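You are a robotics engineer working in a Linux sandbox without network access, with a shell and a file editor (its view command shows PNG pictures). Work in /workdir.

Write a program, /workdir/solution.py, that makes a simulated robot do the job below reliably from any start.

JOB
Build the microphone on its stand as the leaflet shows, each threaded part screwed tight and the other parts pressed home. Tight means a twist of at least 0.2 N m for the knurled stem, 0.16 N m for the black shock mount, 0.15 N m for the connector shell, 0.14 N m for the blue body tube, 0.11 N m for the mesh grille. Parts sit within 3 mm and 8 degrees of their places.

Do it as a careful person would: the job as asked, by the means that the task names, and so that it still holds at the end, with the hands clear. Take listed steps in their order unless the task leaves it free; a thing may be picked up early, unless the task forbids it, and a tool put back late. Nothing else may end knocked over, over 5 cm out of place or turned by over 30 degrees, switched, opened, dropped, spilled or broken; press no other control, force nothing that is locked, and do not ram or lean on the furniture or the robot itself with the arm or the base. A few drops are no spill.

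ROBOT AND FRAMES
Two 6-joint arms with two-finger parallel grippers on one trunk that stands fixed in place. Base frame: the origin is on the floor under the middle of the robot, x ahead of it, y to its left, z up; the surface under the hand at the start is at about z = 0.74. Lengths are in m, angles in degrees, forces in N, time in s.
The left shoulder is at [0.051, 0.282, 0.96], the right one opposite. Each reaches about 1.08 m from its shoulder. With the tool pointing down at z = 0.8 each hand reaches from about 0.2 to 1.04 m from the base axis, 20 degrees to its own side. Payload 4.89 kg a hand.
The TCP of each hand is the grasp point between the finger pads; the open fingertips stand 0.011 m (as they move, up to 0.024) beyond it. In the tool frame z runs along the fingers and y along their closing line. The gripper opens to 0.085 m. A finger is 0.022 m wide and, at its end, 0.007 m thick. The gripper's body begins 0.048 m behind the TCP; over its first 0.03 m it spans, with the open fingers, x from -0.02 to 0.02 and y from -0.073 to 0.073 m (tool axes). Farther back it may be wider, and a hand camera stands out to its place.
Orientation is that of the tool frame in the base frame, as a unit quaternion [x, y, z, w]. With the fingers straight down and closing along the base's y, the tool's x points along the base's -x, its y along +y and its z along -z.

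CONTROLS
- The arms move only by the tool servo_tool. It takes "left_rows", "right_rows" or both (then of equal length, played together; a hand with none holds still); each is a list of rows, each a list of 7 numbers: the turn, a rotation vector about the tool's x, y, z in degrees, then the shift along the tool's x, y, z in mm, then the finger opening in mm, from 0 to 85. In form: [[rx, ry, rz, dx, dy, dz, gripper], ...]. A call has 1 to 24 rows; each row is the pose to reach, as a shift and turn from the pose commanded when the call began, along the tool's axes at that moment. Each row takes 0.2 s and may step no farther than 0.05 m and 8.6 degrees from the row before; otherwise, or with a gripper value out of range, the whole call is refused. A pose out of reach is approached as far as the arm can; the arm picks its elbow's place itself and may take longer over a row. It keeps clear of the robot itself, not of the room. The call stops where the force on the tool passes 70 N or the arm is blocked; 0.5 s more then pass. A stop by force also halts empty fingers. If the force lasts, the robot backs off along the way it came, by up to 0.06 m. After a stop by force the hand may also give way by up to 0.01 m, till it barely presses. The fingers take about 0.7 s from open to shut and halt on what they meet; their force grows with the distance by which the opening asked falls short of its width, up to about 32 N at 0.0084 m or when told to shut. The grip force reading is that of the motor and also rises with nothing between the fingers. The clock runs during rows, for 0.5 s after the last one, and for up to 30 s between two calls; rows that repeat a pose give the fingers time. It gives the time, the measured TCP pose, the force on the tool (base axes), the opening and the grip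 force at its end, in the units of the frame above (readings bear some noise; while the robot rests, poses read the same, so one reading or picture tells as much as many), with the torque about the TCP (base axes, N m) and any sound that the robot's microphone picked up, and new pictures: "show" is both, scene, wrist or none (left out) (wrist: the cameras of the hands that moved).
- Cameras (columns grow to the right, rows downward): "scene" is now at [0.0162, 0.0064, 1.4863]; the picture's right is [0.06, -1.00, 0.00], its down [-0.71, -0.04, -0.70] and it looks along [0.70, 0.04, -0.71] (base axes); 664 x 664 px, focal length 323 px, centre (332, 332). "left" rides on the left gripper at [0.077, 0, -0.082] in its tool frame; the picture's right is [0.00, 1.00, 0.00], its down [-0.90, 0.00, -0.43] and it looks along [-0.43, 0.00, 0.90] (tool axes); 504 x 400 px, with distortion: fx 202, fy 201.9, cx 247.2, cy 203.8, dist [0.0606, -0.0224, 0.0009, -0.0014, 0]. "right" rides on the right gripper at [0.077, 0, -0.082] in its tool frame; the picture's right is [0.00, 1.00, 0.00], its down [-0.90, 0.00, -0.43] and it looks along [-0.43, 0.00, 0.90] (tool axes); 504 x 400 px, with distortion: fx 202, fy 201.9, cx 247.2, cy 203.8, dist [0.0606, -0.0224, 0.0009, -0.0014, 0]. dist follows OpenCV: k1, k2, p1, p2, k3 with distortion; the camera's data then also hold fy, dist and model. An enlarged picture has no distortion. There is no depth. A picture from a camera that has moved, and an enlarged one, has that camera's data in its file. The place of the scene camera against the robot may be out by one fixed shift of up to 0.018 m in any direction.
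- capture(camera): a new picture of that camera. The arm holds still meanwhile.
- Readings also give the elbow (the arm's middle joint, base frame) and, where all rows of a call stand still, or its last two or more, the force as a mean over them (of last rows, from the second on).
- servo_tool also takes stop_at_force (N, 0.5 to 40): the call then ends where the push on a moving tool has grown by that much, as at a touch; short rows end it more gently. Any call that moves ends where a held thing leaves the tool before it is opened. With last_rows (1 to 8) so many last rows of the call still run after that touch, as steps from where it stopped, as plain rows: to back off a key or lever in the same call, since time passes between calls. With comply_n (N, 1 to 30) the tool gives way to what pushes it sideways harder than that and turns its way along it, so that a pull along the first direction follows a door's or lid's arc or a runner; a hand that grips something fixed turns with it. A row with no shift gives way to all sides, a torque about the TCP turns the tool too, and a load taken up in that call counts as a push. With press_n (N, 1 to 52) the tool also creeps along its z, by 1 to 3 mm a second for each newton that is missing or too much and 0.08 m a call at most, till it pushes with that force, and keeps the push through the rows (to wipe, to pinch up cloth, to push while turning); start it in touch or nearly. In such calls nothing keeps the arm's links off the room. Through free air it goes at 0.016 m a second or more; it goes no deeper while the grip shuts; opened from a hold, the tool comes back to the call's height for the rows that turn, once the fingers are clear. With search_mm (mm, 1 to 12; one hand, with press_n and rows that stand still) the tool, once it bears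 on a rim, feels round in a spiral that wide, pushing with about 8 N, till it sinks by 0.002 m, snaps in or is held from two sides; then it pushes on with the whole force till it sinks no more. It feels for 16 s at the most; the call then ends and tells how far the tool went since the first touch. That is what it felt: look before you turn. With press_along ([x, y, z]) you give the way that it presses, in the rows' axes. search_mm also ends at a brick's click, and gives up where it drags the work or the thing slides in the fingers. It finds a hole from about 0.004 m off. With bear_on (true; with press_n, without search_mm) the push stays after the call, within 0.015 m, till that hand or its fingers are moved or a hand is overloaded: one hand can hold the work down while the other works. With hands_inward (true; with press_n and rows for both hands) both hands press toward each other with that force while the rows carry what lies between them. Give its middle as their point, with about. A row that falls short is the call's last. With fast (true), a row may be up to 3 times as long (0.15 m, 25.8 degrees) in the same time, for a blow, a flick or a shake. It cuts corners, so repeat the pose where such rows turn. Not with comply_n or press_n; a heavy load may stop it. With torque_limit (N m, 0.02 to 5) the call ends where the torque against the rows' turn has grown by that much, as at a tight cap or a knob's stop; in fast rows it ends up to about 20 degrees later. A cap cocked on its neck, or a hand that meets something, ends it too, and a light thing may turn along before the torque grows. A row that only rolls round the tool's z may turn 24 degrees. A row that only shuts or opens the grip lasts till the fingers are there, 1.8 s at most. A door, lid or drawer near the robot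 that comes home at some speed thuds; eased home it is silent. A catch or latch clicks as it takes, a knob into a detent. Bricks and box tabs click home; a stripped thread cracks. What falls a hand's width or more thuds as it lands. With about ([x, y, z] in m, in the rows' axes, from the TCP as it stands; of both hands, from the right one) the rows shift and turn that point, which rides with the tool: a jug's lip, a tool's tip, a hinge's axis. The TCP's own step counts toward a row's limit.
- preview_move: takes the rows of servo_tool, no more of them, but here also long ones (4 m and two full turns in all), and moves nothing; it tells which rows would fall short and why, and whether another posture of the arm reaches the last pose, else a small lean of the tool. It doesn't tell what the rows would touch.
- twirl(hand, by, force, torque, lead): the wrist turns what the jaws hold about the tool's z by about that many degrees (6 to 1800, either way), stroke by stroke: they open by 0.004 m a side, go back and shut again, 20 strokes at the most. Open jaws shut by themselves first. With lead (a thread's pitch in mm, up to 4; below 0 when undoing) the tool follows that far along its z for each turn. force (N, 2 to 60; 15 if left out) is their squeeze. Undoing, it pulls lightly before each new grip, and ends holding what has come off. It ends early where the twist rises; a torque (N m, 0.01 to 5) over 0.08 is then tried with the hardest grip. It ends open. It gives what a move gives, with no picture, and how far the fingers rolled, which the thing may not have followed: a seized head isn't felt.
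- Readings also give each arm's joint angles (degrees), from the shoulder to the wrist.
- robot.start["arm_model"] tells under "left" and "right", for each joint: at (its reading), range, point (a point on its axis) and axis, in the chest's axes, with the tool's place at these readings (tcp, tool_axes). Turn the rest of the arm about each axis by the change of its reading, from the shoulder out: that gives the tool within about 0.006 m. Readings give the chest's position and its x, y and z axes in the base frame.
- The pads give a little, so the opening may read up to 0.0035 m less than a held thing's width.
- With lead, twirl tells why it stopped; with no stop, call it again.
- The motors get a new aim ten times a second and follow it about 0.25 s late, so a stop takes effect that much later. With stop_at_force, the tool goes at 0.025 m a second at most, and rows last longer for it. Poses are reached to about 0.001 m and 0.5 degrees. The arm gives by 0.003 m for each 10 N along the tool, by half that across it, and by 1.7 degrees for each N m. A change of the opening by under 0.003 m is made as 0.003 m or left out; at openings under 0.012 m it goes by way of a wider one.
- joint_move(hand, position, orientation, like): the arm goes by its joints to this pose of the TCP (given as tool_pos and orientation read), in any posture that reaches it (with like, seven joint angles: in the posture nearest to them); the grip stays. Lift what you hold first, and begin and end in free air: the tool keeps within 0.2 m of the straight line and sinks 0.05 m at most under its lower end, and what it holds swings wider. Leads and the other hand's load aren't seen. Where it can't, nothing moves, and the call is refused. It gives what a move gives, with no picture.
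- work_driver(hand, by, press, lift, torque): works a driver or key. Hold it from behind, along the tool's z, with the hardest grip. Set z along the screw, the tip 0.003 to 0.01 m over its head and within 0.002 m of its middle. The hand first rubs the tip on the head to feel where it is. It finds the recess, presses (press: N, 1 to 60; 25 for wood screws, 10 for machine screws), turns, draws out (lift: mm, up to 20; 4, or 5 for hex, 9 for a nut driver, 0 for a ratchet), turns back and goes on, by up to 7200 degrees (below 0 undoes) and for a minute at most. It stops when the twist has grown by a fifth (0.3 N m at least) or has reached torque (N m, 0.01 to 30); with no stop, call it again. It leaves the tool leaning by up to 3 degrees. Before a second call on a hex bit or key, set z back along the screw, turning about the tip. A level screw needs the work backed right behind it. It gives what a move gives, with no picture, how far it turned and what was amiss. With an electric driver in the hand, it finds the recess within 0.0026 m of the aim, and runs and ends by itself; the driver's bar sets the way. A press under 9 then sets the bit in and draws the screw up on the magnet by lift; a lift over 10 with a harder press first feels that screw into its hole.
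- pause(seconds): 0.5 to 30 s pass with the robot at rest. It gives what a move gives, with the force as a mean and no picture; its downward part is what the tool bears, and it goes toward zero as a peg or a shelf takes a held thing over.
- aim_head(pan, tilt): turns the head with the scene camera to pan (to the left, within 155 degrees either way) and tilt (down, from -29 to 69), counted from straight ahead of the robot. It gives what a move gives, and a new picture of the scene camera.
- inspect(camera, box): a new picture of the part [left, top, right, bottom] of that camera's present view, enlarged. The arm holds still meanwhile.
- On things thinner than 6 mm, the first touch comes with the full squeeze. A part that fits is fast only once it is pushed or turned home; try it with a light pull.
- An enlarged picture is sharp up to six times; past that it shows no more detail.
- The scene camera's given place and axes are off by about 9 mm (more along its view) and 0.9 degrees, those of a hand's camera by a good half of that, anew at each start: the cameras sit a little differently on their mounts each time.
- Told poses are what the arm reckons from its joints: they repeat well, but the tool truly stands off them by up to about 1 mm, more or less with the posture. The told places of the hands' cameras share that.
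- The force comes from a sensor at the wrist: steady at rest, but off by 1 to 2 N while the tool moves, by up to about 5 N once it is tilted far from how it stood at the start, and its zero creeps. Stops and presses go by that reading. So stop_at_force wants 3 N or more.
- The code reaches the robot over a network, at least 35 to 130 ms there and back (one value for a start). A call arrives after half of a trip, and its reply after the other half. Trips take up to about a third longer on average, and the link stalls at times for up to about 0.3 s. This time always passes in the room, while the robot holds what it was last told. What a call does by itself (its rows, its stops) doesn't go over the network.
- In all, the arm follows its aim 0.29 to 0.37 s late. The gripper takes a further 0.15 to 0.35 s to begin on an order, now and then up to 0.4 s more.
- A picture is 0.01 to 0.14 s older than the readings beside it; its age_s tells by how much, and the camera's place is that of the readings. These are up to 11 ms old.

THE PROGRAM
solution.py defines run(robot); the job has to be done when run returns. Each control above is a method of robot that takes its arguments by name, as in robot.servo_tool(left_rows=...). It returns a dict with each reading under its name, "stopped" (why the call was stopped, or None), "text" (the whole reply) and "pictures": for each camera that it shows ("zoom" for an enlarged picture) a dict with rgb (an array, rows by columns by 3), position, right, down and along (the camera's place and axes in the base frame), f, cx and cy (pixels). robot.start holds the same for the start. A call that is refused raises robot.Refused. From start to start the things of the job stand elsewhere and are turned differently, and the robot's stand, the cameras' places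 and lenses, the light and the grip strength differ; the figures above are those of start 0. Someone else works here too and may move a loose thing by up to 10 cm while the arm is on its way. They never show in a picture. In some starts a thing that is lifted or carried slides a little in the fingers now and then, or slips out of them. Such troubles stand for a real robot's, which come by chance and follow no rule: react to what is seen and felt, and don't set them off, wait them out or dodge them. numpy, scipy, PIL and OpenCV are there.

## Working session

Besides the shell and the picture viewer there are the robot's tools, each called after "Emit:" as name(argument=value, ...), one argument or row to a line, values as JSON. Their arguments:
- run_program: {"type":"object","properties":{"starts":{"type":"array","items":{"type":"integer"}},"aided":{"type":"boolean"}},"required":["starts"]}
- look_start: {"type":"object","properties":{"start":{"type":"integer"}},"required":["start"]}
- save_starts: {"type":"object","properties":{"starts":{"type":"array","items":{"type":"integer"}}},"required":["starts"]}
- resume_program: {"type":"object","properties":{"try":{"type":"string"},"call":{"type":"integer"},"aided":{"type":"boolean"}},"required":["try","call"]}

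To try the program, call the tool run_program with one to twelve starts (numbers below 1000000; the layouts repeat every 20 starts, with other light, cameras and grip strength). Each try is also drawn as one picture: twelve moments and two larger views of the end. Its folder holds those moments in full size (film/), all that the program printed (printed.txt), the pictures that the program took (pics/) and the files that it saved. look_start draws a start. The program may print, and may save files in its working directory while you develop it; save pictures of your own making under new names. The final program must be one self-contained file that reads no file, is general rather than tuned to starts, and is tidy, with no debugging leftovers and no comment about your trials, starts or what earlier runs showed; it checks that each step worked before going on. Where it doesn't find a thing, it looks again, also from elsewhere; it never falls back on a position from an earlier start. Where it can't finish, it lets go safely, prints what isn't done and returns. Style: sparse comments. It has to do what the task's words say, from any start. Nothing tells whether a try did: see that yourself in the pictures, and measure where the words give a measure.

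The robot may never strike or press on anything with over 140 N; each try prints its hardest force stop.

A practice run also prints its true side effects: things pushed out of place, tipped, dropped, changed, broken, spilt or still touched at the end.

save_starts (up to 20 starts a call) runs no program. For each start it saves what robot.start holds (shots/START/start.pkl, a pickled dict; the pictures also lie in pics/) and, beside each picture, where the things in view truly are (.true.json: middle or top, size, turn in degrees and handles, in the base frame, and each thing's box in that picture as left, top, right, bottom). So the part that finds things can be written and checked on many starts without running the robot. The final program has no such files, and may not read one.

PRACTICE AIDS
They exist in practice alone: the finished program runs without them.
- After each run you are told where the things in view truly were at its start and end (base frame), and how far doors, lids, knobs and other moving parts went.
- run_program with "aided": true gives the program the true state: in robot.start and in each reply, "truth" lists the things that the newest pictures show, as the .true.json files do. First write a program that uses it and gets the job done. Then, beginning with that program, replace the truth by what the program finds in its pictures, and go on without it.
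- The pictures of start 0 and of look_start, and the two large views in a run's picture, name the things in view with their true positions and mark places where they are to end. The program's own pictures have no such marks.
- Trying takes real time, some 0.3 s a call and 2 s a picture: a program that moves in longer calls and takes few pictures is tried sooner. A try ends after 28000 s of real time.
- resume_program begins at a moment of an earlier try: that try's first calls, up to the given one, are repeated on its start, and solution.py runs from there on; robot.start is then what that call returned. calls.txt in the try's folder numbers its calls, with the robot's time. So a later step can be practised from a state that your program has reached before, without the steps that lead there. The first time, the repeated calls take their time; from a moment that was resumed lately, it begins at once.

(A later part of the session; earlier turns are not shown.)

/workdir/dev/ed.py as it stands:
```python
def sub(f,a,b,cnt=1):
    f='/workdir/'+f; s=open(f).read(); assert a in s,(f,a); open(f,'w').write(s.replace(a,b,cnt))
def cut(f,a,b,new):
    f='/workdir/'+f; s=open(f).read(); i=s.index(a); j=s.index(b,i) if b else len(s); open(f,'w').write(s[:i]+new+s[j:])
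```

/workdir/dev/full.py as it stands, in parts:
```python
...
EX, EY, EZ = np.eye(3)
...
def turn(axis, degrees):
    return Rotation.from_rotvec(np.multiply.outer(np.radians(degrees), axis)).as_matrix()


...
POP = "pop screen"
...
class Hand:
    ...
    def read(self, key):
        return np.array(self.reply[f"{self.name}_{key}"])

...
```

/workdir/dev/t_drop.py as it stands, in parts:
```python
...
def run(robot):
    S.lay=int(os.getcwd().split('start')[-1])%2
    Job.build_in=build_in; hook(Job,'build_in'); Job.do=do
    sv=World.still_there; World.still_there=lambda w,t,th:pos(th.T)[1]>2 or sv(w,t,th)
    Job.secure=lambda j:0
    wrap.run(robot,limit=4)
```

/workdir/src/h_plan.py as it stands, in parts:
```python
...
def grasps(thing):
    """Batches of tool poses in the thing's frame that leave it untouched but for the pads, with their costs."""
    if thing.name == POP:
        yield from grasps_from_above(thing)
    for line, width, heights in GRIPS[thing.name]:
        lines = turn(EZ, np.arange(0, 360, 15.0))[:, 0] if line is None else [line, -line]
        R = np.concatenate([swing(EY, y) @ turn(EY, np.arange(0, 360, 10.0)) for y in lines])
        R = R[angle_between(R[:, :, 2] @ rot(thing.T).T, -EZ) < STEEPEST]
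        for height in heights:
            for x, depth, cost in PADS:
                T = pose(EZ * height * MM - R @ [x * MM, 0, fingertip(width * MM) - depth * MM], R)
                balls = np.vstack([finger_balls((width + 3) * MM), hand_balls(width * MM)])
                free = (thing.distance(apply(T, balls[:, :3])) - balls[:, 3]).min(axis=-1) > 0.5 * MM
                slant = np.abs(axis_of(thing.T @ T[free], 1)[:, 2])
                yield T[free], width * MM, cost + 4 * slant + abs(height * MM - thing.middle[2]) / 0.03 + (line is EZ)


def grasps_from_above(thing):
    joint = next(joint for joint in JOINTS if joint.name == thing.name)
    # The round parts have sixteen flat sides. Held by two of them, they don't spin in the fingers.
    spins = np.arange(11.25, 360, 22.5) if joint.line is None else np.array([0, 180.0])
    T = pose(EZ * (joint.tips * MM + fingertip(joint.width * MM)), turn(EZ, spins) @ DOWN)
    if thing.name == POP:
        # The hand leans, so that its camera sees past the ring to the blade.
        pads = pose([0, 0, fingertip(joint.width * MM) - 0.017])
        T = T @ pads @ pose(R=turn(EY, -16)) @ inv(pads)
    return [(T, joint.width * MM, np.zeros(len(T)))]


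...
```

```bash
cd /workdir; cat dev/dry_pop.py; cat dev/dry.py; cat dev/t_drop.py; cat dev/wrap.py; cat build.py; cat dev/stub.py
```

```text
"""Dry run of the last step with the pop screen lying flat."""
from dry_new import *
for a in sys.argv[1:]:
    j=layout(int(a)); out=dry.out=[]; t0=time.time(); W=j.world; rng=np.random.default_rng(int(a)); pop=W.things[POP]; pop.T=None
    for J in JOINTS[:-1]: W.stack.add(J.name,inv(W.stack.T)@j.seat(J)); del W.things[J.name]
    while True:
        T=W.bench.T@shifted(pop.resting(90 if int(a)<2100 else -79,[rng.uniform(0,360)])[0],[rng.uniform(-.25,.33),rng.uniform(-.22,.0),0])
        if W.distance(apply(T,pop.balls[:,:3])).min()>.004: pop.T=T; break
    head='b%.0f,%.0f f%.0f,%.0f sock %.0f pop %.0f,%.0f %.0f'%(*pos(W.bench.T)[:2]/MM,*pos(W.stack.T)[:2]/MM,heading(-axis_of(W.stack.T,1)),*pop.centre()[:2]/MM,heading(axis_of(pop.T)))
    tk=Job.take
    def take(j,h,p,g): out.append('take%s(%.1f %d)'%(h.name[0],g.cost,angle_between(axis_of(p.T@g.T),-EZ))); tk(j,h,p,g)
    Job.take=take
    try: j.secure(); j.build_in(JOINTS[-1])
    except Exception as e:
        out.append('FAIL %r %s'%(e,[f.name for f in traceback.extract_tb(e.__traceback__)[2:]]))
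    Job.take=tk
    print(a,head,' '.join(out),'%.0fs'%(time.time()-t0),flush=True)
"""Dry run of the planner: perfect robot, no vision."""
from mock import *
import full
class Dry(Mock):
    class Refused(Exception): pass
    def __init__(s,n): super().__init__(n); s.rows=0; s.hands={}
    def servo_tool(s,left_rows=None,right_rows=None,**k):
        h=s.hands['left' if left_rows else 'right']; rows=np.array(left_rows or right_rows); s.rows+=len(rows)+3
        T=h.aim@pose(rows[-1,3:6]*MM,Rotation.from_rotvec(rows[-1,:3],degrees=True).as_matrix())
        return {**h.reply,'stopped':None,'text':'',h.name+'_tool_pos':pos(T),h.name+'_orientation':Rotation.from_matrix(rot(T)).as_quat(),h.name+'_width':getattr(s,'w',None) or rows[-1,6]*MM}
def look(w,hand,thing,radius,distance,point=None):
    w.look(hand,thing.centre() if point is None else point,radius,2,distance,thing); thing.seen_by=hand
Hand.rest=lambda h,s=0:0
Hand.picture=lambda h,p,r:type('V',(),dict(T=h.pose@CAMERA,blockers=[],imprint=lambda *a:(np.zeros((0,3)),0,0)))()
World.sight=lambda w,h,t:look(w,h,t,t.reach+.02,.05+t.centre()[2]-BOARD)
World.sight_stack=lambda w,h,v,half=0:setattr(w.stack,'seen_by',h)
World.find_socket=lambda *a:0
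full.fit=lambda *a,**k:np.ones(2)
full.search=lambda v,t,s,*a,**k:setattr(t,'T',s[len(s)//2]) or 0
full.rate=lambda v,t,s,p,*a:np.zeros((1,len(p)))
World.survey=lambda w:[h.park() for h in w.hands]
Job.check_hold=lambda j,h,**k:0
Job.check_stack=lambda j,h:0
Hand.twirl=lambda h,d,l:(900,True)
Job.note_rim=lambda *a:0
Job.stroke=lambda *a:(0,True)
Hand.heard=lambda *a:True
_take=Job.take
def take(j,h,p,g):
    grip=Hand.grip
    def gr(h,o): h.robot.w=g.width; grip(h,o); h.robot.w=None
    Hand.grip=gr
    try: _take(j,h,p,g)
    finally: Hand.grip=grip
Job.take=take
_co=Job.carry_out
def co(j,m):
    if m.thing.seen_by is m.hand: out.append('%s%s%s(%.1f %d>%d w%d)'%(m.thing.name[:4],'^' if angle_between(axis_of(m.goal),EZ)<5 and m.thing.tilt>5 else '~',m.hand.name[0],m.cost,angle_between(axis_of(m.thing.T@m.grasp.T),-EZ),angle_between(axis_of(m.goal@m.grasp.T),-EZ),m.grasp.width/MM))
    _co(j,m)
Job.carry_out=co
def build(n,seed=0):
    W,T=mock(n); r=Dry(n); W.robot=r; rng=np.random.default_rng(seed*100+n)
    for h in W.hands:
        h.robot=r; r.hands[h.name]=h; h.reply=r.servo_tool(**{h.name+'_rows':[[0]*6+[85]]})
    for th in W.things.values():
        if th.T is None:
            th.T=pose([0,0,5]); th.T=shifted(th.resting(STANCES[th.name][0],[rng.uniform(0,360)])[0],W.bench.T[:3,:3]@[.33,-.1,0]+pos(W.bench.T))
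        elif seed and th.name not in('foot','pop screen'):
            c=pose(th.centre()); th.T=shifted(c@pose(R=turn(EZ,rng.normal(0,8)))@inv(c)@th.T,rng.normal(0,.002,3)*[1,1,0])
    j=Job(r); j.world=W; return j
if __name__=='__main__':
  for a in sys.argv[1:]:
    n,seed=int(a)%20,int(a)//20; j=build(n,seed); out=[]; t0=time.time()
    try:
        for joint in JOINTS:
            j.secure(); j.build_in(joint)
    except Trouble as e:
        import traceback; out.append('FAIL %s: %s %s'%(joint.name,e,[f.name for f in traceback.extract_tb(e.__traceback__)[2:]]))
    print(a,' '.join(out),'%.0fs %d rows'%(time.time()-t0,j.world.robot.rows),flush=True)
"""Drops each part once on its way to the stand, and sees whether it can be got ready again."""
import wrap; from wrap import *
def build_in(j,joint):
    w=j.world; part=w.things[joint.name]
    if joint.name==POP and not hasattr(S,'laid') and S.lay:
        S.laid=1; S.drops[POP]=0
        while part.tilt<20: j.carry_out(best_move(w,part))
    if joint.name==POP: return real(j,joint)
    S.chance=.35; hand,grasp=j.prepare(joint,part)
    if S.drops[joint.name]<=0: return say('RECOVERED',joint.name,err(part))
    S.chance=1; j.take(hand,part,grasp); j.lift(hand)
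    hand.travel(shifted(j.seat_for(hand,joint,hand.hold),EZ*.04)@inv(hand.hold)); say('no drop?'); j.let_go()
real=Job.build_in
def do(j):
    w=j.world; w.begin(); names=[JOINTS[-1]]+[JOINTS[i] for i in S.rng.permutation(10)]; t0=time.time()
    for joint in names:
        if time.time()-t0>1800: break
        j.todo=[joint]; S.drops={joint.name:1}; S.troubles=0; S.cpu=time.process_time()+110; S.chance=1
        try: j.insist(joint)
        except (SystemExit,Trouble) as e:
            t=S.truth.get(joint.name); say('LOST',joint.name,e,t and (apply(inv(w.bench.T),np.array([t['centre']]))[0]/MM,t['tilt']))
            S.troubles=0; S.cpu=1e9; S.drops={}; j.let_go(); w.things.pop(joint.name,None) if joint.name!=POP else setattr(w.things[POP],'T',pose([0,3,0]))
        if POP not in w.things: w.things[POP]=Thing(POP); w.things[POP].T=pose([0,3,0]); w.things[POP].moves=1
    S.cpu=1e9
def run(robot):
    S.lay=int(os.getcwd().split('start')[-1])%2
    Job.build_in=build_in; hook(Job,'build_in'); Job.do=do
    sv=World.still_there; World.still_there=lambda w,t,th:pos(th.T)[1]>2 or sv(w,t,th)
    Job.secure=lambda j:0
    wrap.run(robot,limit=4)
"""Development wrapper: logs what the job does, against the truth where aided."""
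import sys,os,time,pickle,functools,traceback; sys.path.insert(0,'/workdir/dev')
import full
from full import *
from mock import named
from vt import draw
np.set_printoptions(precision=2,suppress=True,linewidth=220)
S=type('S',(),dict(n=0,truth={},t=0,depth=0,job=None,pic=0,verbose=False,stop=None,troubles=0,limit=4,holds=[]))
LOG=open('log.txt','w')
def say(*a): print('%4d %5.0f'%(S.n,S.t),*a,flush=True,file=LOG)
S.drops={}; S.due=None; S.rng=np.random.default_rng(int(os.getcwd().split('start')[-1]) if 'start' in os.getcwd() else 0); S.chance=1; S.cpu=500
def dropped(robot,kw):
    """Opens the fingers on the way, as if the part had slipped."""
    key=[k for k in kw if k.endswith('_rows')][0]; h=S.job and [h for h in S.job.world.hands if h.name==key[:-5]][0]
    if not h or h.held is None or S.due is None or len(kw)>1 or len(kw[key])<4: return None
    rows=np.array(kw[key]); m=int(S.rng.integers(0,len(rows))); S.due=None; S.drops[h.held.name]-=1
    rows=rows[:m+3]; shut=rows[0,6]; rows[m:,6]=min(85,h.width/MM+10)
    robot.servo_tool(**{key:rows.tolist()}); r=robot.servo_tool(**{key:[[0]*6+[shut]]}); S.n+=1
    say('DROP',h.held.name,'at',apply(inv(h.world.bench.T),h.held.centre(pose(r[h.name+'_tool_pos'],Rotation.from_quat(r[h.name+'_orientation']).as_matrix())@h.hold)[None])[0]/MM)
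    return {**r,'stopped':'the held thing left the tool'}
class Spy:
    def __init__(s,robot): s._r=robot; s.start=robot.start; s.Refused=robot.Refused
    def __getattr__(s,k):
        def f(**kw):
            if S.troubles>S.limit or S.n>2600 or time.process_time()>S.cpu: say('GUARD'); raise SystemExit
            r=dropped(s._r,kw) if k=='servo_tool' else None
            r=r or getattr(s._r,k)(**kw); S.n+=1; S.t=r.get('t',S.t)
            if k=='inspect': S.pic=r['pictures']['zoom']
            if 'truth' in r and r.get('pictures'): S.truth.update(named(r['truth']))
            extra=[l[:90] for l in r['text'].split('\n') if l.startswith(('heard','fingers rolled','sound'))]
            h=kw.get('hand') or ('left' if 'left_rows' in kw else 'right')
            if k=='twirl' and not r['stopped']: S.tw=getattr(S,'tw',[])+[r['fingers rolled']]
            elif k=='twirl': say(' . twirl',sum(getattr(S,'tw',[])),'+',r['fingers rolled'],r['stopped'][:18],'z%.1f'%((r[h+'_tool_pos'][2]-BOARD)/MM),'j6',r[h+'_joint angles'][6],'w%.1f'%(r[h+'_width']/MM)); S.tw=[]
            elif r.get('stopped') and not ('stop_at_force' in kw or 'torque_limit' in kw): say(' . STOP',r['stopped'][:150],r[h+'_force'])
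            elif extra or kw.get('press_n',0)>2 or 'torque_limit' in kw:
                say(' .',k[:5],{a:b for a,b in kw.items() if a in('press_n','torque_limit')} or '',extra or '',(r['stopped'] or '')[:18],'z%.1f'%((r[h+'_tool_pos'][2]-BOARD)/MM),'F',r[h+'_force'],'tz',r[h+'_wrist_torque'][2],'j6',r[h+'_joint angles'][6],'w%.1f'%(r[h+'_width']/MM))
            return r
        return f
def err(th,T=None):
    T=th.T if T is None else T
    t=S.truth.get(th.name)
    if T is None: return 'lost'
    if not t: return ''
    c=pos(T) if th.name=='foot' else th.centre(T); d=(c-t['centre'])/MM
    if th.name=='foot': return 'err %s yaw %.1f'%(d[:2],wrap(heading(axis_of(T,0))-t['yaw']))
    return 'err %s tilt %.0f/%.0f'%(d,angle_between(axis_of(T),EZ),t['tilt'])+(' yaw %.1f'%wrap(heading(axis_of(T,0))-t['yaw'],180) if th.name in('transformer','circuit board','capsule','pop screen') else '')
def hook(cls,name,before=None,after=None):
    f=getattr(cls,name)
    @functools.wraps(f)
    def g(*a,**k):
        if before: before(*a,**k)
        try: r=f(*a,**k)
        except Trouble as e:
            if not hasattr(e,'told'): say('!! in',name,e,[f.name for f in traceback.extract_tb(e.__traceback__)[1:] if f.name!='g'])
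            e.told=1; S.troubles+=name=='build_in' or name=='secure'; raise
        except Exception as e:
            if not hasattr(e,'told'): say('!! BUG',traceback.format_exc()); S.troubles+=1
            e.told=1; raise
        if after: after(r,*a,**k)
        return r
    setattr(cls,name,g)
last={}
def _fit(r,views,thing,*a,**k):
    last['fit']=(r,views,thing,thing.T)
    if len(views)==1 and a[1:2]==(MM,) and a[0][0]>1: say('  ',thing.name,shot('blade'))
hook(full,'fit',after=_fit)
def shot(tag):
    r,views,th,T=last['fit']; keep=th.T; th.T=T
    cv2.imwrite('o%04d_%s.jpg'%(S.n,tag.replace(' ','')),np.hstack([draw(v,[th]) for v in views])[...,::-1]); th.T=keep
    return 'm%s'%r
def _rating(r,*a,**k): last['rating']=last.get('rating',[])[-3:]+[r]
hook(World,'rating',after=_rating)
hook(World,'calibrate',after=lambda r,w,h:say('calibrated',h.name,pos(h.eye.fix)/MM,rotvec(rot(h.eye.fix)),shot('cal'),err(w.stack),'mat',h.eye.mat))
hook(World,'find_rest',after=lambda r,w,t:[say('  ',th.name,err(th)) for th in w.things.values() if th.T is None or th.name in S.truth and th.name!='foot' and norm((th.centre()-S.truth[th.name]['centre'])[:2])>.004] and 0 or say('surveyed; missing',[t.name for t in w.missing()]))
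def _find(r,w,views,th,tilts,places):
    if r and (r[0][0]<.9 or len(views)==1): say('  find',th.name,len(views),'%.2f'%r[0][0],err(th,r[0].T),'at',r[0].centre[:2])
hook(World,'find',after=_find)
hook(World,'sight',after=lambda r,w,h,th:say('sight',h.name,th.name,shot('sight'+th.name),np.array(last['rating'][-2:]),err(th)))
hook(World,'sight_stack',after=lambda r,w,h,*a:say('stack',h.name,shot('stack'),err(w.stack)))
hook(World,'sight_foot',after=lambda r,w,h,*a:say('foot',h.name,err(w.stack)))
hook(Job,'sight_upright',after=lambda r,j,h,th:say('upright',th.name,shot('up'+th.name),err(th),'over seat',np.array(j.over_seat(j.todo[0],th.T))/MM))
def _save(j,joint):
    say('=====',joint.name,'cpu %.0f'%time.process_time()); w=j.world; hs=w.hands; keep=(w.robot,[h.reply for h in hs])
    w.robot=None
    for h in hs: h.robot=None; h.reply={k:v for k,v in h.reply.items() if k!='pictures'}
    pickle.dump(j,open('job_%s_%d.pkl'%(joint.name.replace(' ',''),S.n),'wb'))
    w.robot=keep[0]
    for h in hs: h.robot=keep[0]
    if S.stop==joint.name: raise SystemExit
hook(Job,'insist',before=_save)
hook(Job,'build_in'); hook(Job,'secure'); hook(Job,'let_go'); hook(World,'survey'); hook(World,'begin')
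hook(Job,'carry_out',before=lambda j,m:m.thing.seen_by is m.hand and say('shift',m.thing.name,m.hand.name,'cost %.1f'%m.cost,'lean %.0f->%.0f'%(angle_between(axis_of(m.thing.T@m.grasp.T),-EZ),angle_between(axis_of(m.goal@m.grasp.T),-EZ)),'tilt %.0f'%angle_between(axis_of(m.goal),EZ),'w%.0f'%(m.grasp.width/MM),'to',pos(m.goal)[:2]))
def dump(h,kind,**k):
    p={a:b for a,b in S.pic.items() if a!='rgb'}; p['png']=cv2.imencode('.jpg',S.pic['rgb'],[1,97])[1]
    S.holds.append(dict(k,kind=kind,n=S.n,pic=p,tool=h.pose,hold=h.hold,width=h.width,fix=h.eye.fix,mat=h.eye.mat,name=h.held.name,truth=S.truth.get(h.held.name)))
    pickle.dump(S.holds,open('holds.pkl','wb'))
hook(Job,'take',after=lambda r,j,h,p,g:(say('took',p.name,'w%.1f'%(h.width/MM),'f',h.read('finger_force'),'marks',len(h.imprint[0]),err(p,h.pose@h.hold)),dump(h,'take')))
hook(View,'likeness',after=lambda r,*a:last.update(like=last['like']+[r]))
def _held(r,j,h,**k):
    b=last['hold']; p=h.held; L=np.array(last['like']); dump(h,'check',before=b)
    d=(p.centre(h.hold)-p.centre(b))/MM
    if len(L): say('  SLID' if r or norm(d)>.1 else '  hold','%.2f/%.2f'%(L[len(L)//2,10 if k else 2],L.max()),*([d,r] if r or norm(d)>.1 else []),err(p,h.pose@h.hold))
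hook(Job,'check_hold',before=lambda j,h,**k:last.update(hold=h.hold,like=[]),after=_held)
def _tight(r,j,h,joint,*a):
    if S.truth and S.verbose: h.robot.capture(camera=h.name); say('   yaws',[(k,S.truth[k]['yaw']) for k in ('foot','stem','mount','shell','tube','grille') if k in S.truth and (k==joint.name or k not in j.world.things or k=='foot')])
hook(Job,'stroke',after=_tight)
hook(Job,'check_stack',after=lambda r,j,h:say('  hover',shot('hover'),(pos(last['fit'][3])-pos(j.world.stack.T))/MM))
hook(Job,'note_rim',before=lambda j,h,*a:last.update(hold=h.hold),after=lambda r,j,h,*a:say('  rim',(pos(h.hold)-pos(last['hold']))/MM,err(h.held,h.pose@h.hold)))
hook(Job,'see_blade',after=lambda r,j,h,*a:say('  blade',(pos(h.hold)-pos(last['hold']))/MM,err(h.held,h.pose@h.hold)))
def _touch(r,h,way,step,force=4):
    if force==3.5 and h.held: j=S.job; say('  hop',(pos(h.pose@h.hold)-pos(j.seat(j.todo[0],j.todo[0].rim)))/MM,'S' if r else '',h.read('force'))
hook(Hand,'touch',after=_touch)
hook(Hand,'fail',before=lambda h,why:'short' in why and say(h.reply['text'][:900],'\naim',pos(h.aim)/MM,h.chain.inverse(h.aim)))
hook(Job,'take',after=lambda r,j,h,p,g:setattr(S,'due',1 if S.drops.get(p.name,0)>0 and S.rng.random()<S.chance else None))
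def run(robot,resume=None,stop=None,verbose=False,limit=4,only=None,drops={},chance=1):
    S.drops,S.chance=dict(drops),chance
    if only: hook(Job,'do',before=lambda j:setattr(j,'todo',[J for J in JOINTS if J.name in only]))
    spy=Spy(robot); S.stop,S.verbose,S.limit=stop,verbose,limit
    if resume:
        import glob; f=glob.glob('/workdir/runs/%s*/job_%s_*.pkl'%resume)[0]; S.n=int(f[:-4].split('_')[-1])
        st=pickle.load(open('/workdir/shots/0/start.pkl','rb')); spy.start={**st,**robot.start,'pictures':st['pictures']}
        j=pickle.load(open(f,'rb')); j.world.robot=spy; j.todo=[J for J in JOINTS if J.name in [t[0] for t in j.todo]]
        for h in j.world.hands: h.robot=spy
        if robot.start['t']>j.world.hands[0].reply['t']+5 and robot.start['t']>j.world.hands[1].reply['t']+5:
            for h in j.world.hands: h.reply=spy.start; h.aim=h.pose; h.opening=min(h.width,WIDEST)
        S.job=j; World.begin=lambda s:0; Job.__init__=lambda s,r:(s.__dict__.update(j.__dict__),setattr(S,'job',s))[0]
    else: hook(Job,'do',before=lambda j:setattr(S,'job',j))
    try: full.run(spy)
    except SystemExit: pass
    except Exception: traceback.print_exc(file=sys.stdout)
    import resource; say('end cpu %.0f rss %.0fMB'%(time.process_time(),resource.getrusage(0).ru_maxrss/1024)); print('left:',[j.name for j in S.job.todo],S.n,'calls')
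import glob,sys
text='\n\n'.join(open(f).read().strip('\n')+'\n' for f in sorted(glob.glob('/workdir/src/*.py')))
open('/workdir/dev/full.py','w').write(text+'\n\ndef wrap(degrees, period=360.0):\n    return (degrees + period / 2) % period - period / 2\n')
if 'final' in sys.argv: open('/workdir/solution.py','w').write(text)
import sys; sys.path.insert(0,'/workdir/dev'); import wrap
def run(robot): wrap.run(robot,verbose=True)
```

```bash
cd /workdir; cp -r src old/src9; cd dev; python - <<'EOF'
from ed import *
sub('src/h_plan.py','''    if thing.name == POP:
        yield from grasps_from_above(thing)
    for line''','''    for lean in (16, 30, 45, 60) if thing.name == POP else ():
        yield from grasps_from_above(thing, lean)
    for line''')
sub('src/h_plan.py','def grasps_from_above(thing):','def grasps_from_above(thing, lean=16):')
sub('src/h_plan.py','turn(EY, -16)','turn(EY, -lean)')
EOF
cd ..; python build.py; cd dev; export OMP_NUM_THREADS=1; (timeout 500 python dry_pop.py 2100 2101 2102 2103 2104 2105 2106 2107 > /tmp/p1.txt 2>&1 &) ; timeout 500 python dry_pop.py 2108 2109 2110 2111 2112 2113 2114 2115 > /tmp/p2.txt 2>&1; sleep 20; cat /tmp/p1.txt /tmp/p2.txt
```

```text
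2100 b852,-38 f704,-3 sock -176 pop 672,-328 -166 taker(1.7 33) 4s
2101 b542,-55 f363,-52 sock 4 pop 348,111 52 takel(1.7 33) 4s
2102 b549,-5 f372,-56 sock 85 pop 489,-132 -128 taker(2.0 19) 5s
2103 b742,-44 f588,-60 sock -171 pop 669,5 -78 takel(2.1 18) 8s
2104 b652,56 f502,96 sock -2 pop 569,18 -161 takel(1.6 34) 6s
2105 b568,2 f405,30 sock 71 pop 418,143 152 taker(5.2 19) 3s
2106 b612,-11 f476,67 sock 115 pop 425,242 -28 takel(1.7 34) 3s
2107 b582,28 f430,-36 sock -113 pop 471,175 -143 takel(1.6 33) 7s
2108 b793,-11 f633,4 sock -124 pop 679,-209 -108 taker(1.8 34) 4s
2109 b566,-102 f381,-72 sock 123 pop 416,-205 -169 FAIL Trouble('no hand can get at the pop screen') ['prepare', 'next_move'] 0s
2110 b611,-162 f541,-91 sock -122 pop 567,-439 -109 taker(1.8 34) 4s
2111 b654,-93 f584,-71 sock -44 pop 512,-148 -29 taker(1.7 34) 5s
2112 b811,-14 f686,25 sock 36 pop 595,-235 117 taker(1.7 34) 7s
2113 b602,-0 f432,-27 sock -125 pop 537,-224 -4 taker(2.1 19) 3s
2114 b587,-120 f523,-169 sock -126 pop 437,25 14 takel(1.7 34) 7s
2115 b611,-135 f419,-127 sock 25 pop 606,-166 -109 taker(1.6 34) 4s
```

```bash
cd /workdir/dev; export OMP_NUM_THREADS=1; (timeout 550 python dry_pop.py $(seq 2116 2140) > /tmp/p1.txt 2>&1 &) ; timeout 550 python dry_pop.py $(seq 2000 2019) > /tmp/p2.txt 2>&1; sleep 5; cat /tmp/p1.txt /tmp/p2.txt | cut -c1-260
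```

```text
2116 b547,24 f420,6 sock 109 pop 439,237 19 takel(1.7 34) 3s
2117 b722,-84 f578,-12 sock 126 pop 518,-371 -137 taker(1.8 34) 4s
2118 b755,-140 f705,-106 sock 19 pop 645,-456 -136 taker(1.8 34) 12s
2119 b543,-144 f465,-92 sock 22 pop 498,-437 -104 taker(1.6 33) 4s
2120 b531,20 f420,-43 sock -5 pop 399,57 -173 takel(1.6 34) 5s
2121 b616,-162 f517,-138 sock 118 pop 529,-392 -47 taker(1.7 34) 6s
2122 b651,-138 f592,-125 sock 141 pop 467,-152 -37 taker(1.8 34) 4s
2123 b566,29 f500,16 sock 103 pop 484,-177 31 taker(2.1 19) 7s
2124 b528,-38 f338,-100 sock 142 pop 491,198 -123 takel(2.2 18) 3s
2125 b824,-1 f718,70 sock -26 pop 618,-208 -5 taker(1.7 34) 6s
2126 b600,-125 f458,-89 sock -43 pop 457,-307 -6 taker(1.6 34) 3s
2127 b817,-57 f656,-9 sock -25 pop 724,-303 87 taker(2.1 18) 4s
2128 b671,-66 f539,-72 sock -12 pop 582,-177 3 taker(2.1 19) 3s
2129 b686,-156 f502,-236 sock -47 pop 468,-62 32 taker(1.7 34) 5s
2130 b706,-38 f654,-25 sock 32 pop 488,104 67 takel(1.6 34) 4s
2131 b677,-55 f564,-83 sock -75 pop 648,-64 105 taker(1.8 34) 6s
2132 b591,52 f441,18 sock -49 pop 442,177 24 takel(1.7 33) 5s
2133 b603,-105 f483,-147 sock 8 pop 599,-191 -112 taker(1.8 33) 4s
2134 b659,-67 f599,-11 sock 46 pop 482,123 -22 FAIL Trouble('no hand can get at the pop screen') ['prepare', 'next_move'] 1s
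2135 b612,-74 f497,-63 sock 167 pop 609,-361 -102 taker(1.7 33) 4s
2136 b621,-14 f512,59 sock 142 pop 421,150 -92 takel(2.1 18) 5s
2137 b847,42 f682,23 sock 102 pop 755,-251 -135 taker(1.8 34) 7s
2138 b594,-14 f396,9 sock 66 pop 519,-267 -5 taker(1.7 34) 4s
2139 b631,-120 f515,-88 sock -180 pop 489,-422 165 FAIL Trouble('no hand can get at the pop screen') ['prepare', 'next_move'] 0s
2140 b590,-160 f429,-129 sock -25 pop 453,70 -28 takel(1.7 33) 5s
2000 b635,-51 f588,-12 sock -31 pop 424,-186 28 pop ~r(5.0 0>0 w9) taker(1.2 0) pop ~r(7.4 0>0 w9) taker(0.8 0) pop ~r(10.4 0>0 w9) taker(0.8 0) pop ~r(13.4 0>0 w9) taker(0.8 0) pop ~r(16.4 0>0 w9) taker(0.8 0) pop ~r(19.4 0>0 w9) taker(0.8 0) pop ~r(22.4 0>0 
2001 b605,51 f565,81 sock 101 pop 431,-151 179 takel(4.2 39) 7s
2002 b856,-131 f707,-78 sock -117 pop 789,-440 141 taker(4.0 39) 4s
2003 b828,60 f657,107 sock -90 pop 769,-206 -70 taker(4.0 39) 4s
2004 b622,-16 f514,55 sock 18 pop 530,-312 20 pop ~r(4.9 0>0 w9) taker(1.2 0) taker(3.8 59) 12s
2005 b689,37 f570,36 sock 62 pop 561,-124 -56 takel(7.2 29) 9s
2006 b694,-84 f505,-143 sock -34 pop 631,83 -32 taker(4.1 39) 5s
2007 b672,-16 f587,-25 sock -145 pop 568,-274 150 taker(4.0 39) 4s
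2008 b699,-162 f597,-194 sock 155 pop 483,-448 40 pop ~r(5.7 0>0 w9) taker(2.0 0) taker(3.5 39) 8s
2009 b731,-69 f640,-14 sock -75 pop 584,-289 -7 taker(4.0 39) 3s
2010 b725,-111 f645,-110 sock 135 pop 627,-363 -90 taker(4.1 49) 6s
2011 b608,-112 f519,-91 sock 145 pop 512,25 158 takel(4.0 39) 7s
2012 b568,-101 f432,-146 sock -22 pop 416,100 -92 pop ~l(4.8 0>0 w9) takel(1.1 0) taker(3.6 39) 13s
2013 b612,47 f500,39 sock 166 pop 524,-194 161 taker(4.3 39) 4s
2014 b770,-46 f679,-119 sock 98 pop 615,-217 153 taker(4.0 39) 6s
2015 b621,53 f526,118 sock 129 pop 583,-156 159 taker(4.0 39) 11s
2016 b639,-74 f587,-138 sock 4 pop 488,153 -20 pop ~l(4.9 0>0 w9) takel(1.2 0) pop ~l(7.3 0>0 w9) takel(0.6 0) pop ~l(10.3 0>0 w9) takel(0.6 0) pop ~l(13.4 0>0 w9) takel(0.8 0) pop ~l(16.3 0>0 w9) takel(0.6 0) pop ~l(19.3 0>0 w9) takel(0.6 0) pop ~l(22.4 0>0 w
2017 b708,-63 f581,-88 sock -66 pop 602,-348 72 taker(4.1 39) 2s
2018 b617,58 f573,113 sock 39 pop 447,237 174 pop ~l(5.0 0>0 w9) takel(1.2 0) takel(3.4 39) 6s
2019 b675,53 f549,74 sock 52 pop 555,192 166 pop ~l(5.0 0>0 w9) takel(1.3 0) takel(3.6 39) 7s
```

```bash
cd /workdir/dev; export OMP_NUM_THREADS=1; (timeout 570 python dry.py 0 1 3 4 6 7 8 9 > /tmp/p1.txt 2>&1 &) ; timeout 570 python dry.py 10 11 12 13 14 15 17 18 19 > /tmp/p2.txt 2>&1; sleep 5; cat /tmp/p1.txt /tmp/p2.txt | cut -c1-400
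```

```text
0 circ^l(2.9 41>50 w30) tube^l(3.5 39>50 w47) stem^l(3.1 40>49 w26) deck~r(1.2 10>10 w22) caps~r(5.9 5>5 w32) caps^l(3.5 45>49 w32) gril^r(3.5 30>59 w50) 91s 4909 rows
1 stem^l(3.1 40>49 w26) circ~r(6.3 1>1 w30) circ^l(3.5 41>50 w30) tube^r(3.6 30>59 w47) caps^r(4.9 64>35 w32) gril^r(2.5 39>50 w50) 75s 4866 rows
3 circ^r(4.7 16>59 w30) stem^l(3.3 30>59 w26) tube~r(4.9 30>30 w47) tube^l(2.3 39>50 w47) caps^r(4.6 44>52 w32) gril~r(3.9 0>0 w50) gril^r(2.3 39>50 w50) 79s 5060 rows
4 circ^r(4.2 42>49 w30) stem^l(4.1 19>70 w26) tube^r(3.0 19>70 w47) caps~r(6.0 16>16 w32) caps^r(4.0 44>52 w32) gril~r(4.3 20>20 w50) gril^r(2.4 40>49 w50) 62s 4870 rows
6 damp~r(1.7 0>0 w42) stem^r(3.2 30>59 w26) circ~r(5.0 1>1 w30) circ^r(3.3 42>49 w30) tube~r(5.7 0>0 w47) tube^r(2.4 40>49 w47) deck~r(1.8 19>19 w22) caps^r(4.4 45>50 w32) gril^r(4.3 33>59 w50) 79s 5200 rows
7 stem~l(4.2 0>0 w26) stem^l(3.1 39>50 w26) circ^r(4.2 41>50 w30) tube^l(3.0 30>59 w47) deck~r(1.1 9>9 w22) caps^r(5.0 64>35 w32) gril^r(4.3 24>70 w50) 67s 5016 rows
8 stem^r(3.1 39>50 w26) circ~l(4.8 1>1 w30) circ^r(3.4 41>50 w30) tube~r(3.9 0>0 w47) tube^r(2.4 39>50 w47) deck~r(1.3 9>9 w22) caps~r(5.9 4>4 w32) caps^r(3.7 45>50 w32) gril~r(3.9 9>9 w50) gril^r(2.3 39>50 w50) 79s 5481 rows
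10 stem~r(4.0 0>0 w26) stem^r(2.5 39>50 w26) circ^r(4.1 42>49 w30) tube^r(2.5 40>49 w47) deck~r(1.3 9>9 w22) caps^r(4.7 54>43 w32) gril^r(3.0 29>59 w50) 66s 5034 rows
11 caps~r(4.7 4>4 w32) stem^r(4.2 19>70 w26) circ~l(5.0 1>1 w30) circ^r(3.2 42>49 w30) tube~r(3.9 0>0 w47) tube^r(2.4 40>49 w47) deck~r(1.8 20>20 w22) caps^l(3.6 45>49 w32) gril^r(4.3 59>29 w50) 96s 5554 rows
12 stem^l(3.1 40>49 w26) circ^r(4.0 42>49 w30) tube~r(4.2 10>10 w47) tube^r(2.5 40>49 w47) deck~r(1.8 19>19 w22) caps~r(5.0 4>4 w32) caps^r(3.5 45>50 w32) gril~r(3.9 9>9 w50) gril^r(2.3 39>50 w50) 84s 5208 rows
13 stem^l(3.7 30>59 w26) circ^r(3.9 42>49 w30) tube^r(2.4 39>50 w47) caps^r(4.5 54>40 w32) gril^r(3.3 59>29 w50) 51s 4801 rows
14 gril^l(2.5 39>50 w50) stem^l(3.1 40>49 w26) circ~r(5.1 1>1 w30) circ^r(3.4 42>49 w30) tube^r(3.2 59>29 w47) caps~r(5.9 14>14 w32) caps^r(3.7 45>49 w32) 77s 4968 rows
15 stem~l(4.1 0>0 w26) stem^l(2.7 39>50 w26) circ^r(4.0 41>50 w30) tube^r(3.9 42>50 w47) caps^r(4.5 45>50 w32) gril~l(3.9 10>10 w50) gril^r(2.3 39>50 w50) 78s 5095 rows
17 tube~r(4.9 20>20 w47) stem^l(3.4 30>59 w26) circ^r(4.1 51>40 w30) tube^r(2.3 39>50 w47) caps^r(5.2 64>35 w32) gril~l(3.9 9>10 w50) gril^r(2.3 40>49 w50) 101s 5197 rows
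```

```bash
cd /workdir/dev; export OMP_NUM_THREADS=1; (timeout 300 python dry.py 9 3 > /tmp/p1.txt 2>&1 &) ; timeout 300 python dry.py 18 19 > /tmp/p2.txt 2>&1; sleep 10; cat /tmp/p1.txt /tmp/p2.txt | cut -c1-400; pkill -f dry.py; cd ..; cat > solution.py <<'EOF'
import sys; sys.path.insert(0,'/workdir/dev')
from t_drop import run
EOF
```

```text
9 stem^l(3.9 19>70 w26) circ^r(4.2 41>50 w30) tube^r(2.9 29>60 w47) deck~r(1.4 9>9 w22) caps~r(5.9 14>14 w32) caps^r(3.7 45>50 w32) gril^l(2.6 39>50 w50) 70s 5183 rows
18 damp~r(1.8 0>0 w42) stem^l(3.1 40>49 w26) circ~r(6.3 1>1 w30) circ^r(3.3 42>50 w30) tube^r(3.7 19>70 w47) caps^r(4.5 44>52 w32) gril^r(3.8 51>40 w50) 57s 4948 rows
19 stem^l(3.1 40>49 w26) circ~r(7.1 20>20 w49) circ^r(3.4 41>50 w30) tube^r(2.5 40>49 w47) caps^r(4.5 44>52 w32) gril^r(2.7 49>40 w50) 61s 4956 rows
```

Emit:
run_program(
  starts=[501,503,505,508,512,519],
  aided=true,
)

```text
start 501: the program crashed; ended at 0 s after 0 calls; force stops 0; side effects: none; picture: runs/068_start501/film.png
truly, at the start (base frame, m): heavy round stand foot middle [0.514, 0.001, 0.772], turned -91.0 degrees; red rubber damper middle [0.383, 0.159, 0.757], turned 59.0 degrees; knurled stem middle [0.393, 0.068, 0.765], turned 131.0 degrees; black shock mount middle [0.514, 0.351, 0.767], turned 179.0 degrees; connector shell middle [0.501, 0.183, 0.774], turned 55.0 degrees; copper output transformer middle [0.633, 0.281, 0.764], turned 23.0 degrees; green circuit board middle [0.374, -0.352, 0.757], turned -49.0 degrees; blue body tube middle [0.584, -0.376, 0.776], turned -126.0 degrees; cream capsule deck middle [0.526, -0.126, 0.766], turned 107.0 degrees; gold microphone capsule middle [0.511, -0.278, 0.758], turned 51.0 degrees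; mesh grille middle [0.492, -0.35, 0.777], turned -40.0 degrees; pop screen middle [0.427, -0.313, 0.878], turned -92.0 degrees; microphone work board middle [0.625, -0.018, 0.754], turned -92.0 degrees; microphone leaflet middle [0.787, -0.022, 0.885], turned -92.0 degrees
truly, at the end (base frame, m): heavy round stand foot middle [0.514, 0.001, 0.772], turned -91.0 degrees; red rubber damper middle [0.383, 0.159, 0.757], turned 59.0 degrees; knurled stem middle [0.393, 0.068, 0.765], turned 131.0 degrees; black shock mount middle [0.514, 0.351, 0.767], turned 179.0 degrees; connector shell middle [0.501, 0.183, 0.774], turned 55.0 degrees; copper output transformer middle [0.633, 0.281, 0.764], turned 23.0 degrees; green circuit board middle [0.374, -0.352, 0.757], turned -49.0 degrees; blue body tube middle [0.584, -0.376, 0.776], turned -126.0 degrees; cream capsule deck middle [0.526, -0.126, 0.766], turned 107.0 degrees; gold microphone capsule middle [0.511, -0.278, 0.758], turned 51.0 degrees; mesh grille middle [0.492, -0.35, 0.777], turned -40.0 degrees; pop screen middle [0.427, -0.313, 0.878], turned -92.0 degrees; microphone work board middle [0.625, -0.018, 0.754], turned -92.0 degrees; microphone leaflet middle [0.787, -0.022, 0.885], turned -92.0 degrees
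Traceback (most recent call last):
  File "/workdir/dev/t_drop.py", line 30, in run
    wrap.run(robot,limit=4)
    ^^^^^^^^
AttributeError: 'function' object has no attribute 'run'

start 503: the program crashed; ended at 0 s after 0 calls; force stops 0; side effects: none; picture: runs/068_start503/film.png
truly, at the start (base frame, m): heavy round stand foot middle [0.51, 0.07, 0.772], turned -9.0 degrees; red rubber damper middle [0.702, 0.1, 0.757], turned -114.0 degrees; knurled stem middle [0.484, 0.395, 0.765], turned -157.0 degrees; black shock mount middle [0.601, 0.417, 0.767], turned -14.0 degrees; connector shell middle [0.665, 0.251, 0.774], turned -80.0 degrees; copper output transformer middle [0.578, 0.214, 0.764], turned 18.0 degrees; green circuit board middle [0.428, -0.075, 0.75], turned 46.0 degrees; blue body tube middle [0.596, -0.235, 0.776], turned 116.0 degrees; cream capsule deck middle [0.642, -0.17, 0.766], turned 164.0 degrees; gold microphone capsule middle [0.455, -0.171, 0.758], turned -5.0 degrees; mesh grille middle [0.733, -0.29, 0.777], turned 180.0 degrees; pop screen middle [0.513, -0.252, 0.878], turned -90.0 degrees; microphone leaflet middle [0.864, 0.05, 0.885], turned -90.0 degrees; microphone work board middle [0.702, 0.049, 0.754], turned -90.0 degrees
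truly, at the end (base frame, m): heavy round stand foot middle [0.51, 0.07, 0.772], turned -9.0 degrees; red rubber damper middle [0.702, 0.1, 0.757], turned -114.0 degrees; knurled stem middle [0.484, 0.395, 0.765], turned -157.0 degrees; black shock mount middle [0.601, 0.417, 0.767], turned -14.0 degrees; connector shell middle [0.665, 0.251, 0.774], turned -80.0 degrees; copper output transformer middle [0.578, 0.214, 0.764], turned 18.0 degrees; green circuit board middle [0.428, -0.075, 0.75], turned 46.0 degrees; blue body tube middle [0.596, -0.235, 0.776], turned 116.0 degrees; cream capsule deck middle [0.642, -0.17, 0.766], turned 164.0 degrees; gold microphone capsule middle [0.455, -0.171, 0.758], turned -5.0 degrees; mesh grille middle [0.733, -0.29, 0.777], turned 180.0 degrees; pop screen middle [0.513, -0.252, 0.878], turned -90.0 degrees; microphone leaflet middle [0.864, 0.05, 0.885], turned -90.0 degrees; microphone work board middle [0.702, 0.049, 0.754], turned -90.0 degrees
Traceback (most recent call last):
  File "/workdir/dev/t_drop.py", line 30, in run
    wrap.run(robot,limit=4)
    ^^^^^^^^
AttributeError: 'function' object has no attribute 'run'

start 505: the program crashed; ended at 0 s after 0 calls; force stops 0; side effects: none; picture: runs/068_start505/film.png
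truly, at the start (base frame, m): heavy round stand foot middle [0.493, 0.03, 0.772], turned -92.0 degrees; red rubber damper middle [0.313, -0.053, 0.757], turned 176.0 degrees; knurled stem middle [0.498, 0.142, 0.765], turned -106.0 degrees; black shock mount middle [0.448, 0.38, 0.767], turned 16.0 degrees; connector shell middle [0.593, 0.261, 0.774], turned 148.0 degrees; copper output transformer middle [0.339, 0.042, 0.764], turned 67.0 degrees; green circuit board middle [0.48, -0.348, 0.757], turned -136.0 degrees; blue body tube middle [0.559, -0.282, 0.776], turned -13.0 degrees; cream capsule deck middle [0.321, -0.178, 0.766], turned -156.0 degrees; gold microphone capsule middle [0.487, -0.107, 0.758], turned 126.0 degrees; mesh grille middle [0.307, -0.258, 0.777], turned 117.0 degrees; pop screen middle [0.369, -0.267, 0.878], turned -92.0 degrees; microphone leaflet middle [0.729, 0.023, 0.885], turned -92.0 degrees; microphone work board middle [0.568, 0.028, 0.754], turned -92.0 degrees
truly, at the end (base frame, m): heavy round stand foot middle [0.493, 0.03, 0.772], turned -92.0 degrees; red rubber damper middle [0.313, -0.053, 0.757], turned 176.0 degrees; knurled stem middle [0.498, 0.142, 0.765], turned -106.0 degrees; black shock mount middle [0.448, 0.38, 0.767], turned 16.0 degrees; connector shell middle [0.593, 0.261, 0.774], turned 148.0 degrees; copper output transformer middle [0.339, 0.042, 0.764], turned 67.0 degrees; green circuit board middle [0.48, -0.348, 0.757], turned -136.0 degrees; blue body tube middle [0.559, -0.282, 0.776], turned -13.0 degrees; cream capsule deck middle [0.321, -0.178, 0.766], turned -156.0 degrees; gold microphone capsule middle [0.487, -0.107, 0.758], turned 126.0 degrees; mesh grille middle [0.307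, -0.258, 0.777], turned 117.0 degrees; pop screen middle [0.369, -0.267, 0.878], turned -92.0 degrees; microphone leaflet middle [0.729, 0.023, 0.885], turned -92.0 degrees; microphone work board middle [0.568, 0.028, 0.754], turned -92.0 degrees
Traceback (most recent call last):
  File "/workdir/dev/t_drop.py", line 30, in run
    wrap.run(robot,limit=4)
    ^^^^^^^^
AttributeError: 'function' object has no attribute 'run'

start 508: the program crashed; ended at 0 s after 0 calls; force stops 0; side effects: none; picture: runs/068_start508/film.png
truly, at the start (base frame, m): heavy round stand foot middle [0.394, -0.16, 0.772], turned 72.0 degrees; red rubber damper middle [0.505, 0.17, 0.757], turned -179.0 degrees; knurled stem middle [0.553, -0.149, 0.765], turned 129.0 degrees; black shock mount middle [0.375, 0.19, 0.767], turned 71.0 degrees; connector shell middle [0.359, 0.006, 0.774], turned 94.0 degrees; copper output transformer middle [0.55, 0.12, 0.764], turned -179.0 degrees; green circuit board middle [0.462, -0.297, 0.757], turned -152.0 degrees; blue body tube middle [0.574, -0.498, 0.776], turned -167.0 degrees; cream capsule deck middle [0.335, -0.384, 0.766], turned 143.0 degrees; gold microphone capsule middle [0.602, -0.407, 0.758], turned -20.0 degrees; mesh grille middle [0.523, -0.422, 0.777], turned -152.0 degrees; pop screen middle [0.355, -0.472, 0.878], turned -87.0 degrees; microphone leaflet middle [0.69, -0.153, 0.885], turned -87.0 degrees; microphone work board middle [0.528, -0.162, 0.754], turned -87.0 degrees
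truly, at the end (base frame, m): heavy round stand foot middle [0.394, -0.16, 0.772], turned 72.0 degrees; red rubber damper middle [0.505, 0.17, 0.757], turned -179.0 degrees; knurled stem middle [0.553, -0.149, 0.765], turned 129.0 degrees; black shock mount middle [0.375, 0.19, 0.767], turned 71.0 degrees; connector shell middle [0.359, 0.006, 0.774], turned 94.0 degrees; copper output transformer middle [0.55, 0.12, 0.764], turned -179.0 degrees; green circuit board middle [0.462, -0.297, 0.757], turned -152.0 degrees; blue body tube middle [0.574, -0.498, 0.776], turned -167.0 degrees; cream capsule deck middle [0.335, -0.384, 0.766], turned 143.0 degrees; gold microphone capsule middle [0.602, -0.407, 0.758], turned -20.0 degrees; mesh grille middle [0.523, -0.422, 0.777], turned -152.0 degrees; pop screen middle [0.355, -0.472, 0.878], turned -87.0 degrees; microphone leaflet middle [0.69, -0.153, 0.885], turned -87.0 degrees; microphone work board middle [0.528, -0.162, 0.754], turned -87.0 degrees
Traceback (most recent call last):
  File "/workdir/dev/t_drop.py", line 30, in run
    wrap.run(robot,limit=4)
    ^^^^^^^^
AttributeError: 'function' object has no attribute 'run'

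start 512: the program crashed; ended at 0 s after 0 calls; force stops 0; side effects: none; picture: runs/068_start512/film.png
truly, at the start (base frame, m): heavy round stand foot middle [0.629, -0.046, 0.772], turned -90.0 degrees; red rubber damper middle [0.736, 0.218, 0.757], turned 129.0 degrees; knurled stem middle [0.456, 0.043, 0.765], turned 155.0 degrees; black shock mount middle [0.529, 0.279, 0.767], turned 41.0 degrees; connector shell middle [0.649, 0.245, 0.774], turned -25.0 degrees; copper output transformer middle [0.526, 0.169, 0.764], turned -76.0 degrees; green circuit board middle [0.468, -0.184, 0.757], turned -177.0 degrees; blue body tube middle [0.461, -0.271, 0.776], turned -20.0 degrees; cream capsule deck middle [0.616, -0.417, 0.766], turned 42.0 degrees; gold microphone capsule middle [0.715, -0.402, 0.758], turned -163.0 degrees; mesh grille middle [0.691, -0.317, 0.777], turned 148.0 degrees; pop screen middle [0.513, -0.346, 0.878], turned -90.0 degrees; microphone work board middle [0.704, -0.047, 0.754], turned -90.0 degrees; microphone leaflet middle [0.866, -0.047, 0.885], turned -90.0 degrees
truly, at the end (base frame, m): heavy round stand foot middle [0.629, -0.046, 0.772], turned -90.0 degrees; red rubber damper middle [0.736, 0.218, 0.757], turned 129.0 degrees; knurled stem middle [0.456, 0.043, 0.765], turned 155.0 degrees; black shock mount middle [0.529, 0.279, 0.767], turned 41.0 degrees; connector shell middle [0.649, 0.245, 0.774], turned -25.0 degrees; copper output transformer middle [0.526, 0.169, 0.764], turned -76.0 degrees; green circuit board middle [0.468, -0.184, 0.757], turned -177.0 degrees; blue body tube middle [0.461, -0.271, 0.776], turned -20.0 degrees; cream capsule deck middle [0.616, -0.417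, 0.766], turned 42.0 degrees; gold microphone capsule middle [0.715, -0.402, 0.758], turned -163.0 degrees; mesh grille middle [0.691, -0.317, 0.777], turned 148.0 degrees; pop screen middle [0.513, -0.346, 0.878], turned -90.0 degrees; microphone work board middle [0.704, -0.047, 0.754], turned -90.0 degrees; microphone leaflet middle [0.866, -0.047, 0.885], turned -90.0 degrees
Traceback (most recent call last):
  File "/workdir/dev/t_drop.py", line 30, in run
    wrap.run(robot,limit=4)
    ^^^^^^^^
AttributeError: 'function' object has no attribute 'run'

start 519: the program crashed; ended at 0 s after 0 calls; force stops 0; side effects: none; picture: runs/068_start519/film.png
truly, at the start (base frame, m): heavy round stand foot middle [0.607, 0.07, 0.772], turned -174.0 degrees; red rubber damper middle [0.47, -0.059, 0.757], turned 39.0 degrees; knurled stem middle [0.401, 0.108, 0.765], turned -140.0 degrees; black shock mount middle [0.463, 0.297, 0.767], turned -166.0 degrees; connector shell middle [0.626, 0.272, 0.774], turned 73.0 degrees; copper output transformer middle [0.457, 0.055, 0.764], turned 0.0 degrees; green circuit board middle [0.448, -0.402, 0.757], turned 61.0 degrees; blue body tube middle [0.519, -0.361, 0.776], turned 19.0 degrees; cream capsule deck middle [0.518, -0.128, 0.766], turned -15.0 degrees; gold microphone capsule middle [0.681, -0.29, 0.758], turned -152.0 degrees; mesh grille middle [0.421, -0.202, 0.777], turned -4.0 degrees; pop screen middle [0.458, -0.31, 0.878], turned -90.0 degrees; microphone leaflet middle [0.81, -0.01, 0.885], turned -90.0 degrees; microphone work board middle [0.648, -0.01, 0.754], turned -90.0 degrees
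truly, at the end (base frame, m): heavy round stand foot middle [0.607, 0.07, 0.772], turned -174.0 degrees; red rubber damper middle [0.47, -0.059, 0.757], turned 39.0 degrees; knurled stem middle [0.401, 0.108, 0.765], turned -140.0 degrees; black shock mount middle [0.463, 0.297, 0.767], turned -166.0 degrees; connector shell middle [0.626, 0.272, 0.774], turned 73.0 degrees; copper output transformer middle [0.457, 0.055, 0.764], turned 0.0 degrees; green circuit board middle [0.448, -0.402, 0.757], turned 61.0 degrees; blue body tube middle [0.519, -0.361, 0.776], turned 19.0 degrees; cream capsule deck middle [0.518, -0.128, 0.766], turned -15.0 degrees; gold microphone capsule middle [0.681, -0.29, 0.758], turned -152.0 degrees; mesh grille middle [0.421, -0.202, 0.777], turned -4.0 degrees; pop screen middle [0.458, -0.31, 0.878], turned -90.0 degrees; microphone leaflet middle [0.81, -0.01, 0.885], turned -90.0 degrees; microphone work board middle [0.648, -0.01, 0.754], turned -90.0 degrees
Traceback (most recent call last):
  File "/workdir/dev/t_drop.py", line 30, in run
    wrap.run(robot,limit=4)
    ^^^^^^^^
AttributeError: 'function' object has no attribute 'run'
```

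```bash
cd /workdir/dev; python - <<'EOF'
s=open('t_drop.py').read()
s=s.replace("import wrap; from wrap import *","from wrap import *\nfrom wrap import run as wrapped").replace("wrap.run(robot,limit=4)","wrapped(robot,limit=4)")
open('t_drop.py','w').write(s)
EOF
mkdir -p /tmp/x_start501; cd /tmp/x_start501; python -c "
import sys; sys.path.insert(0,'/workdir/dev')
import t_drop; print(t_drop.wrapped)"
```

```text
<function run at 0x7fe99545c2c0>
```

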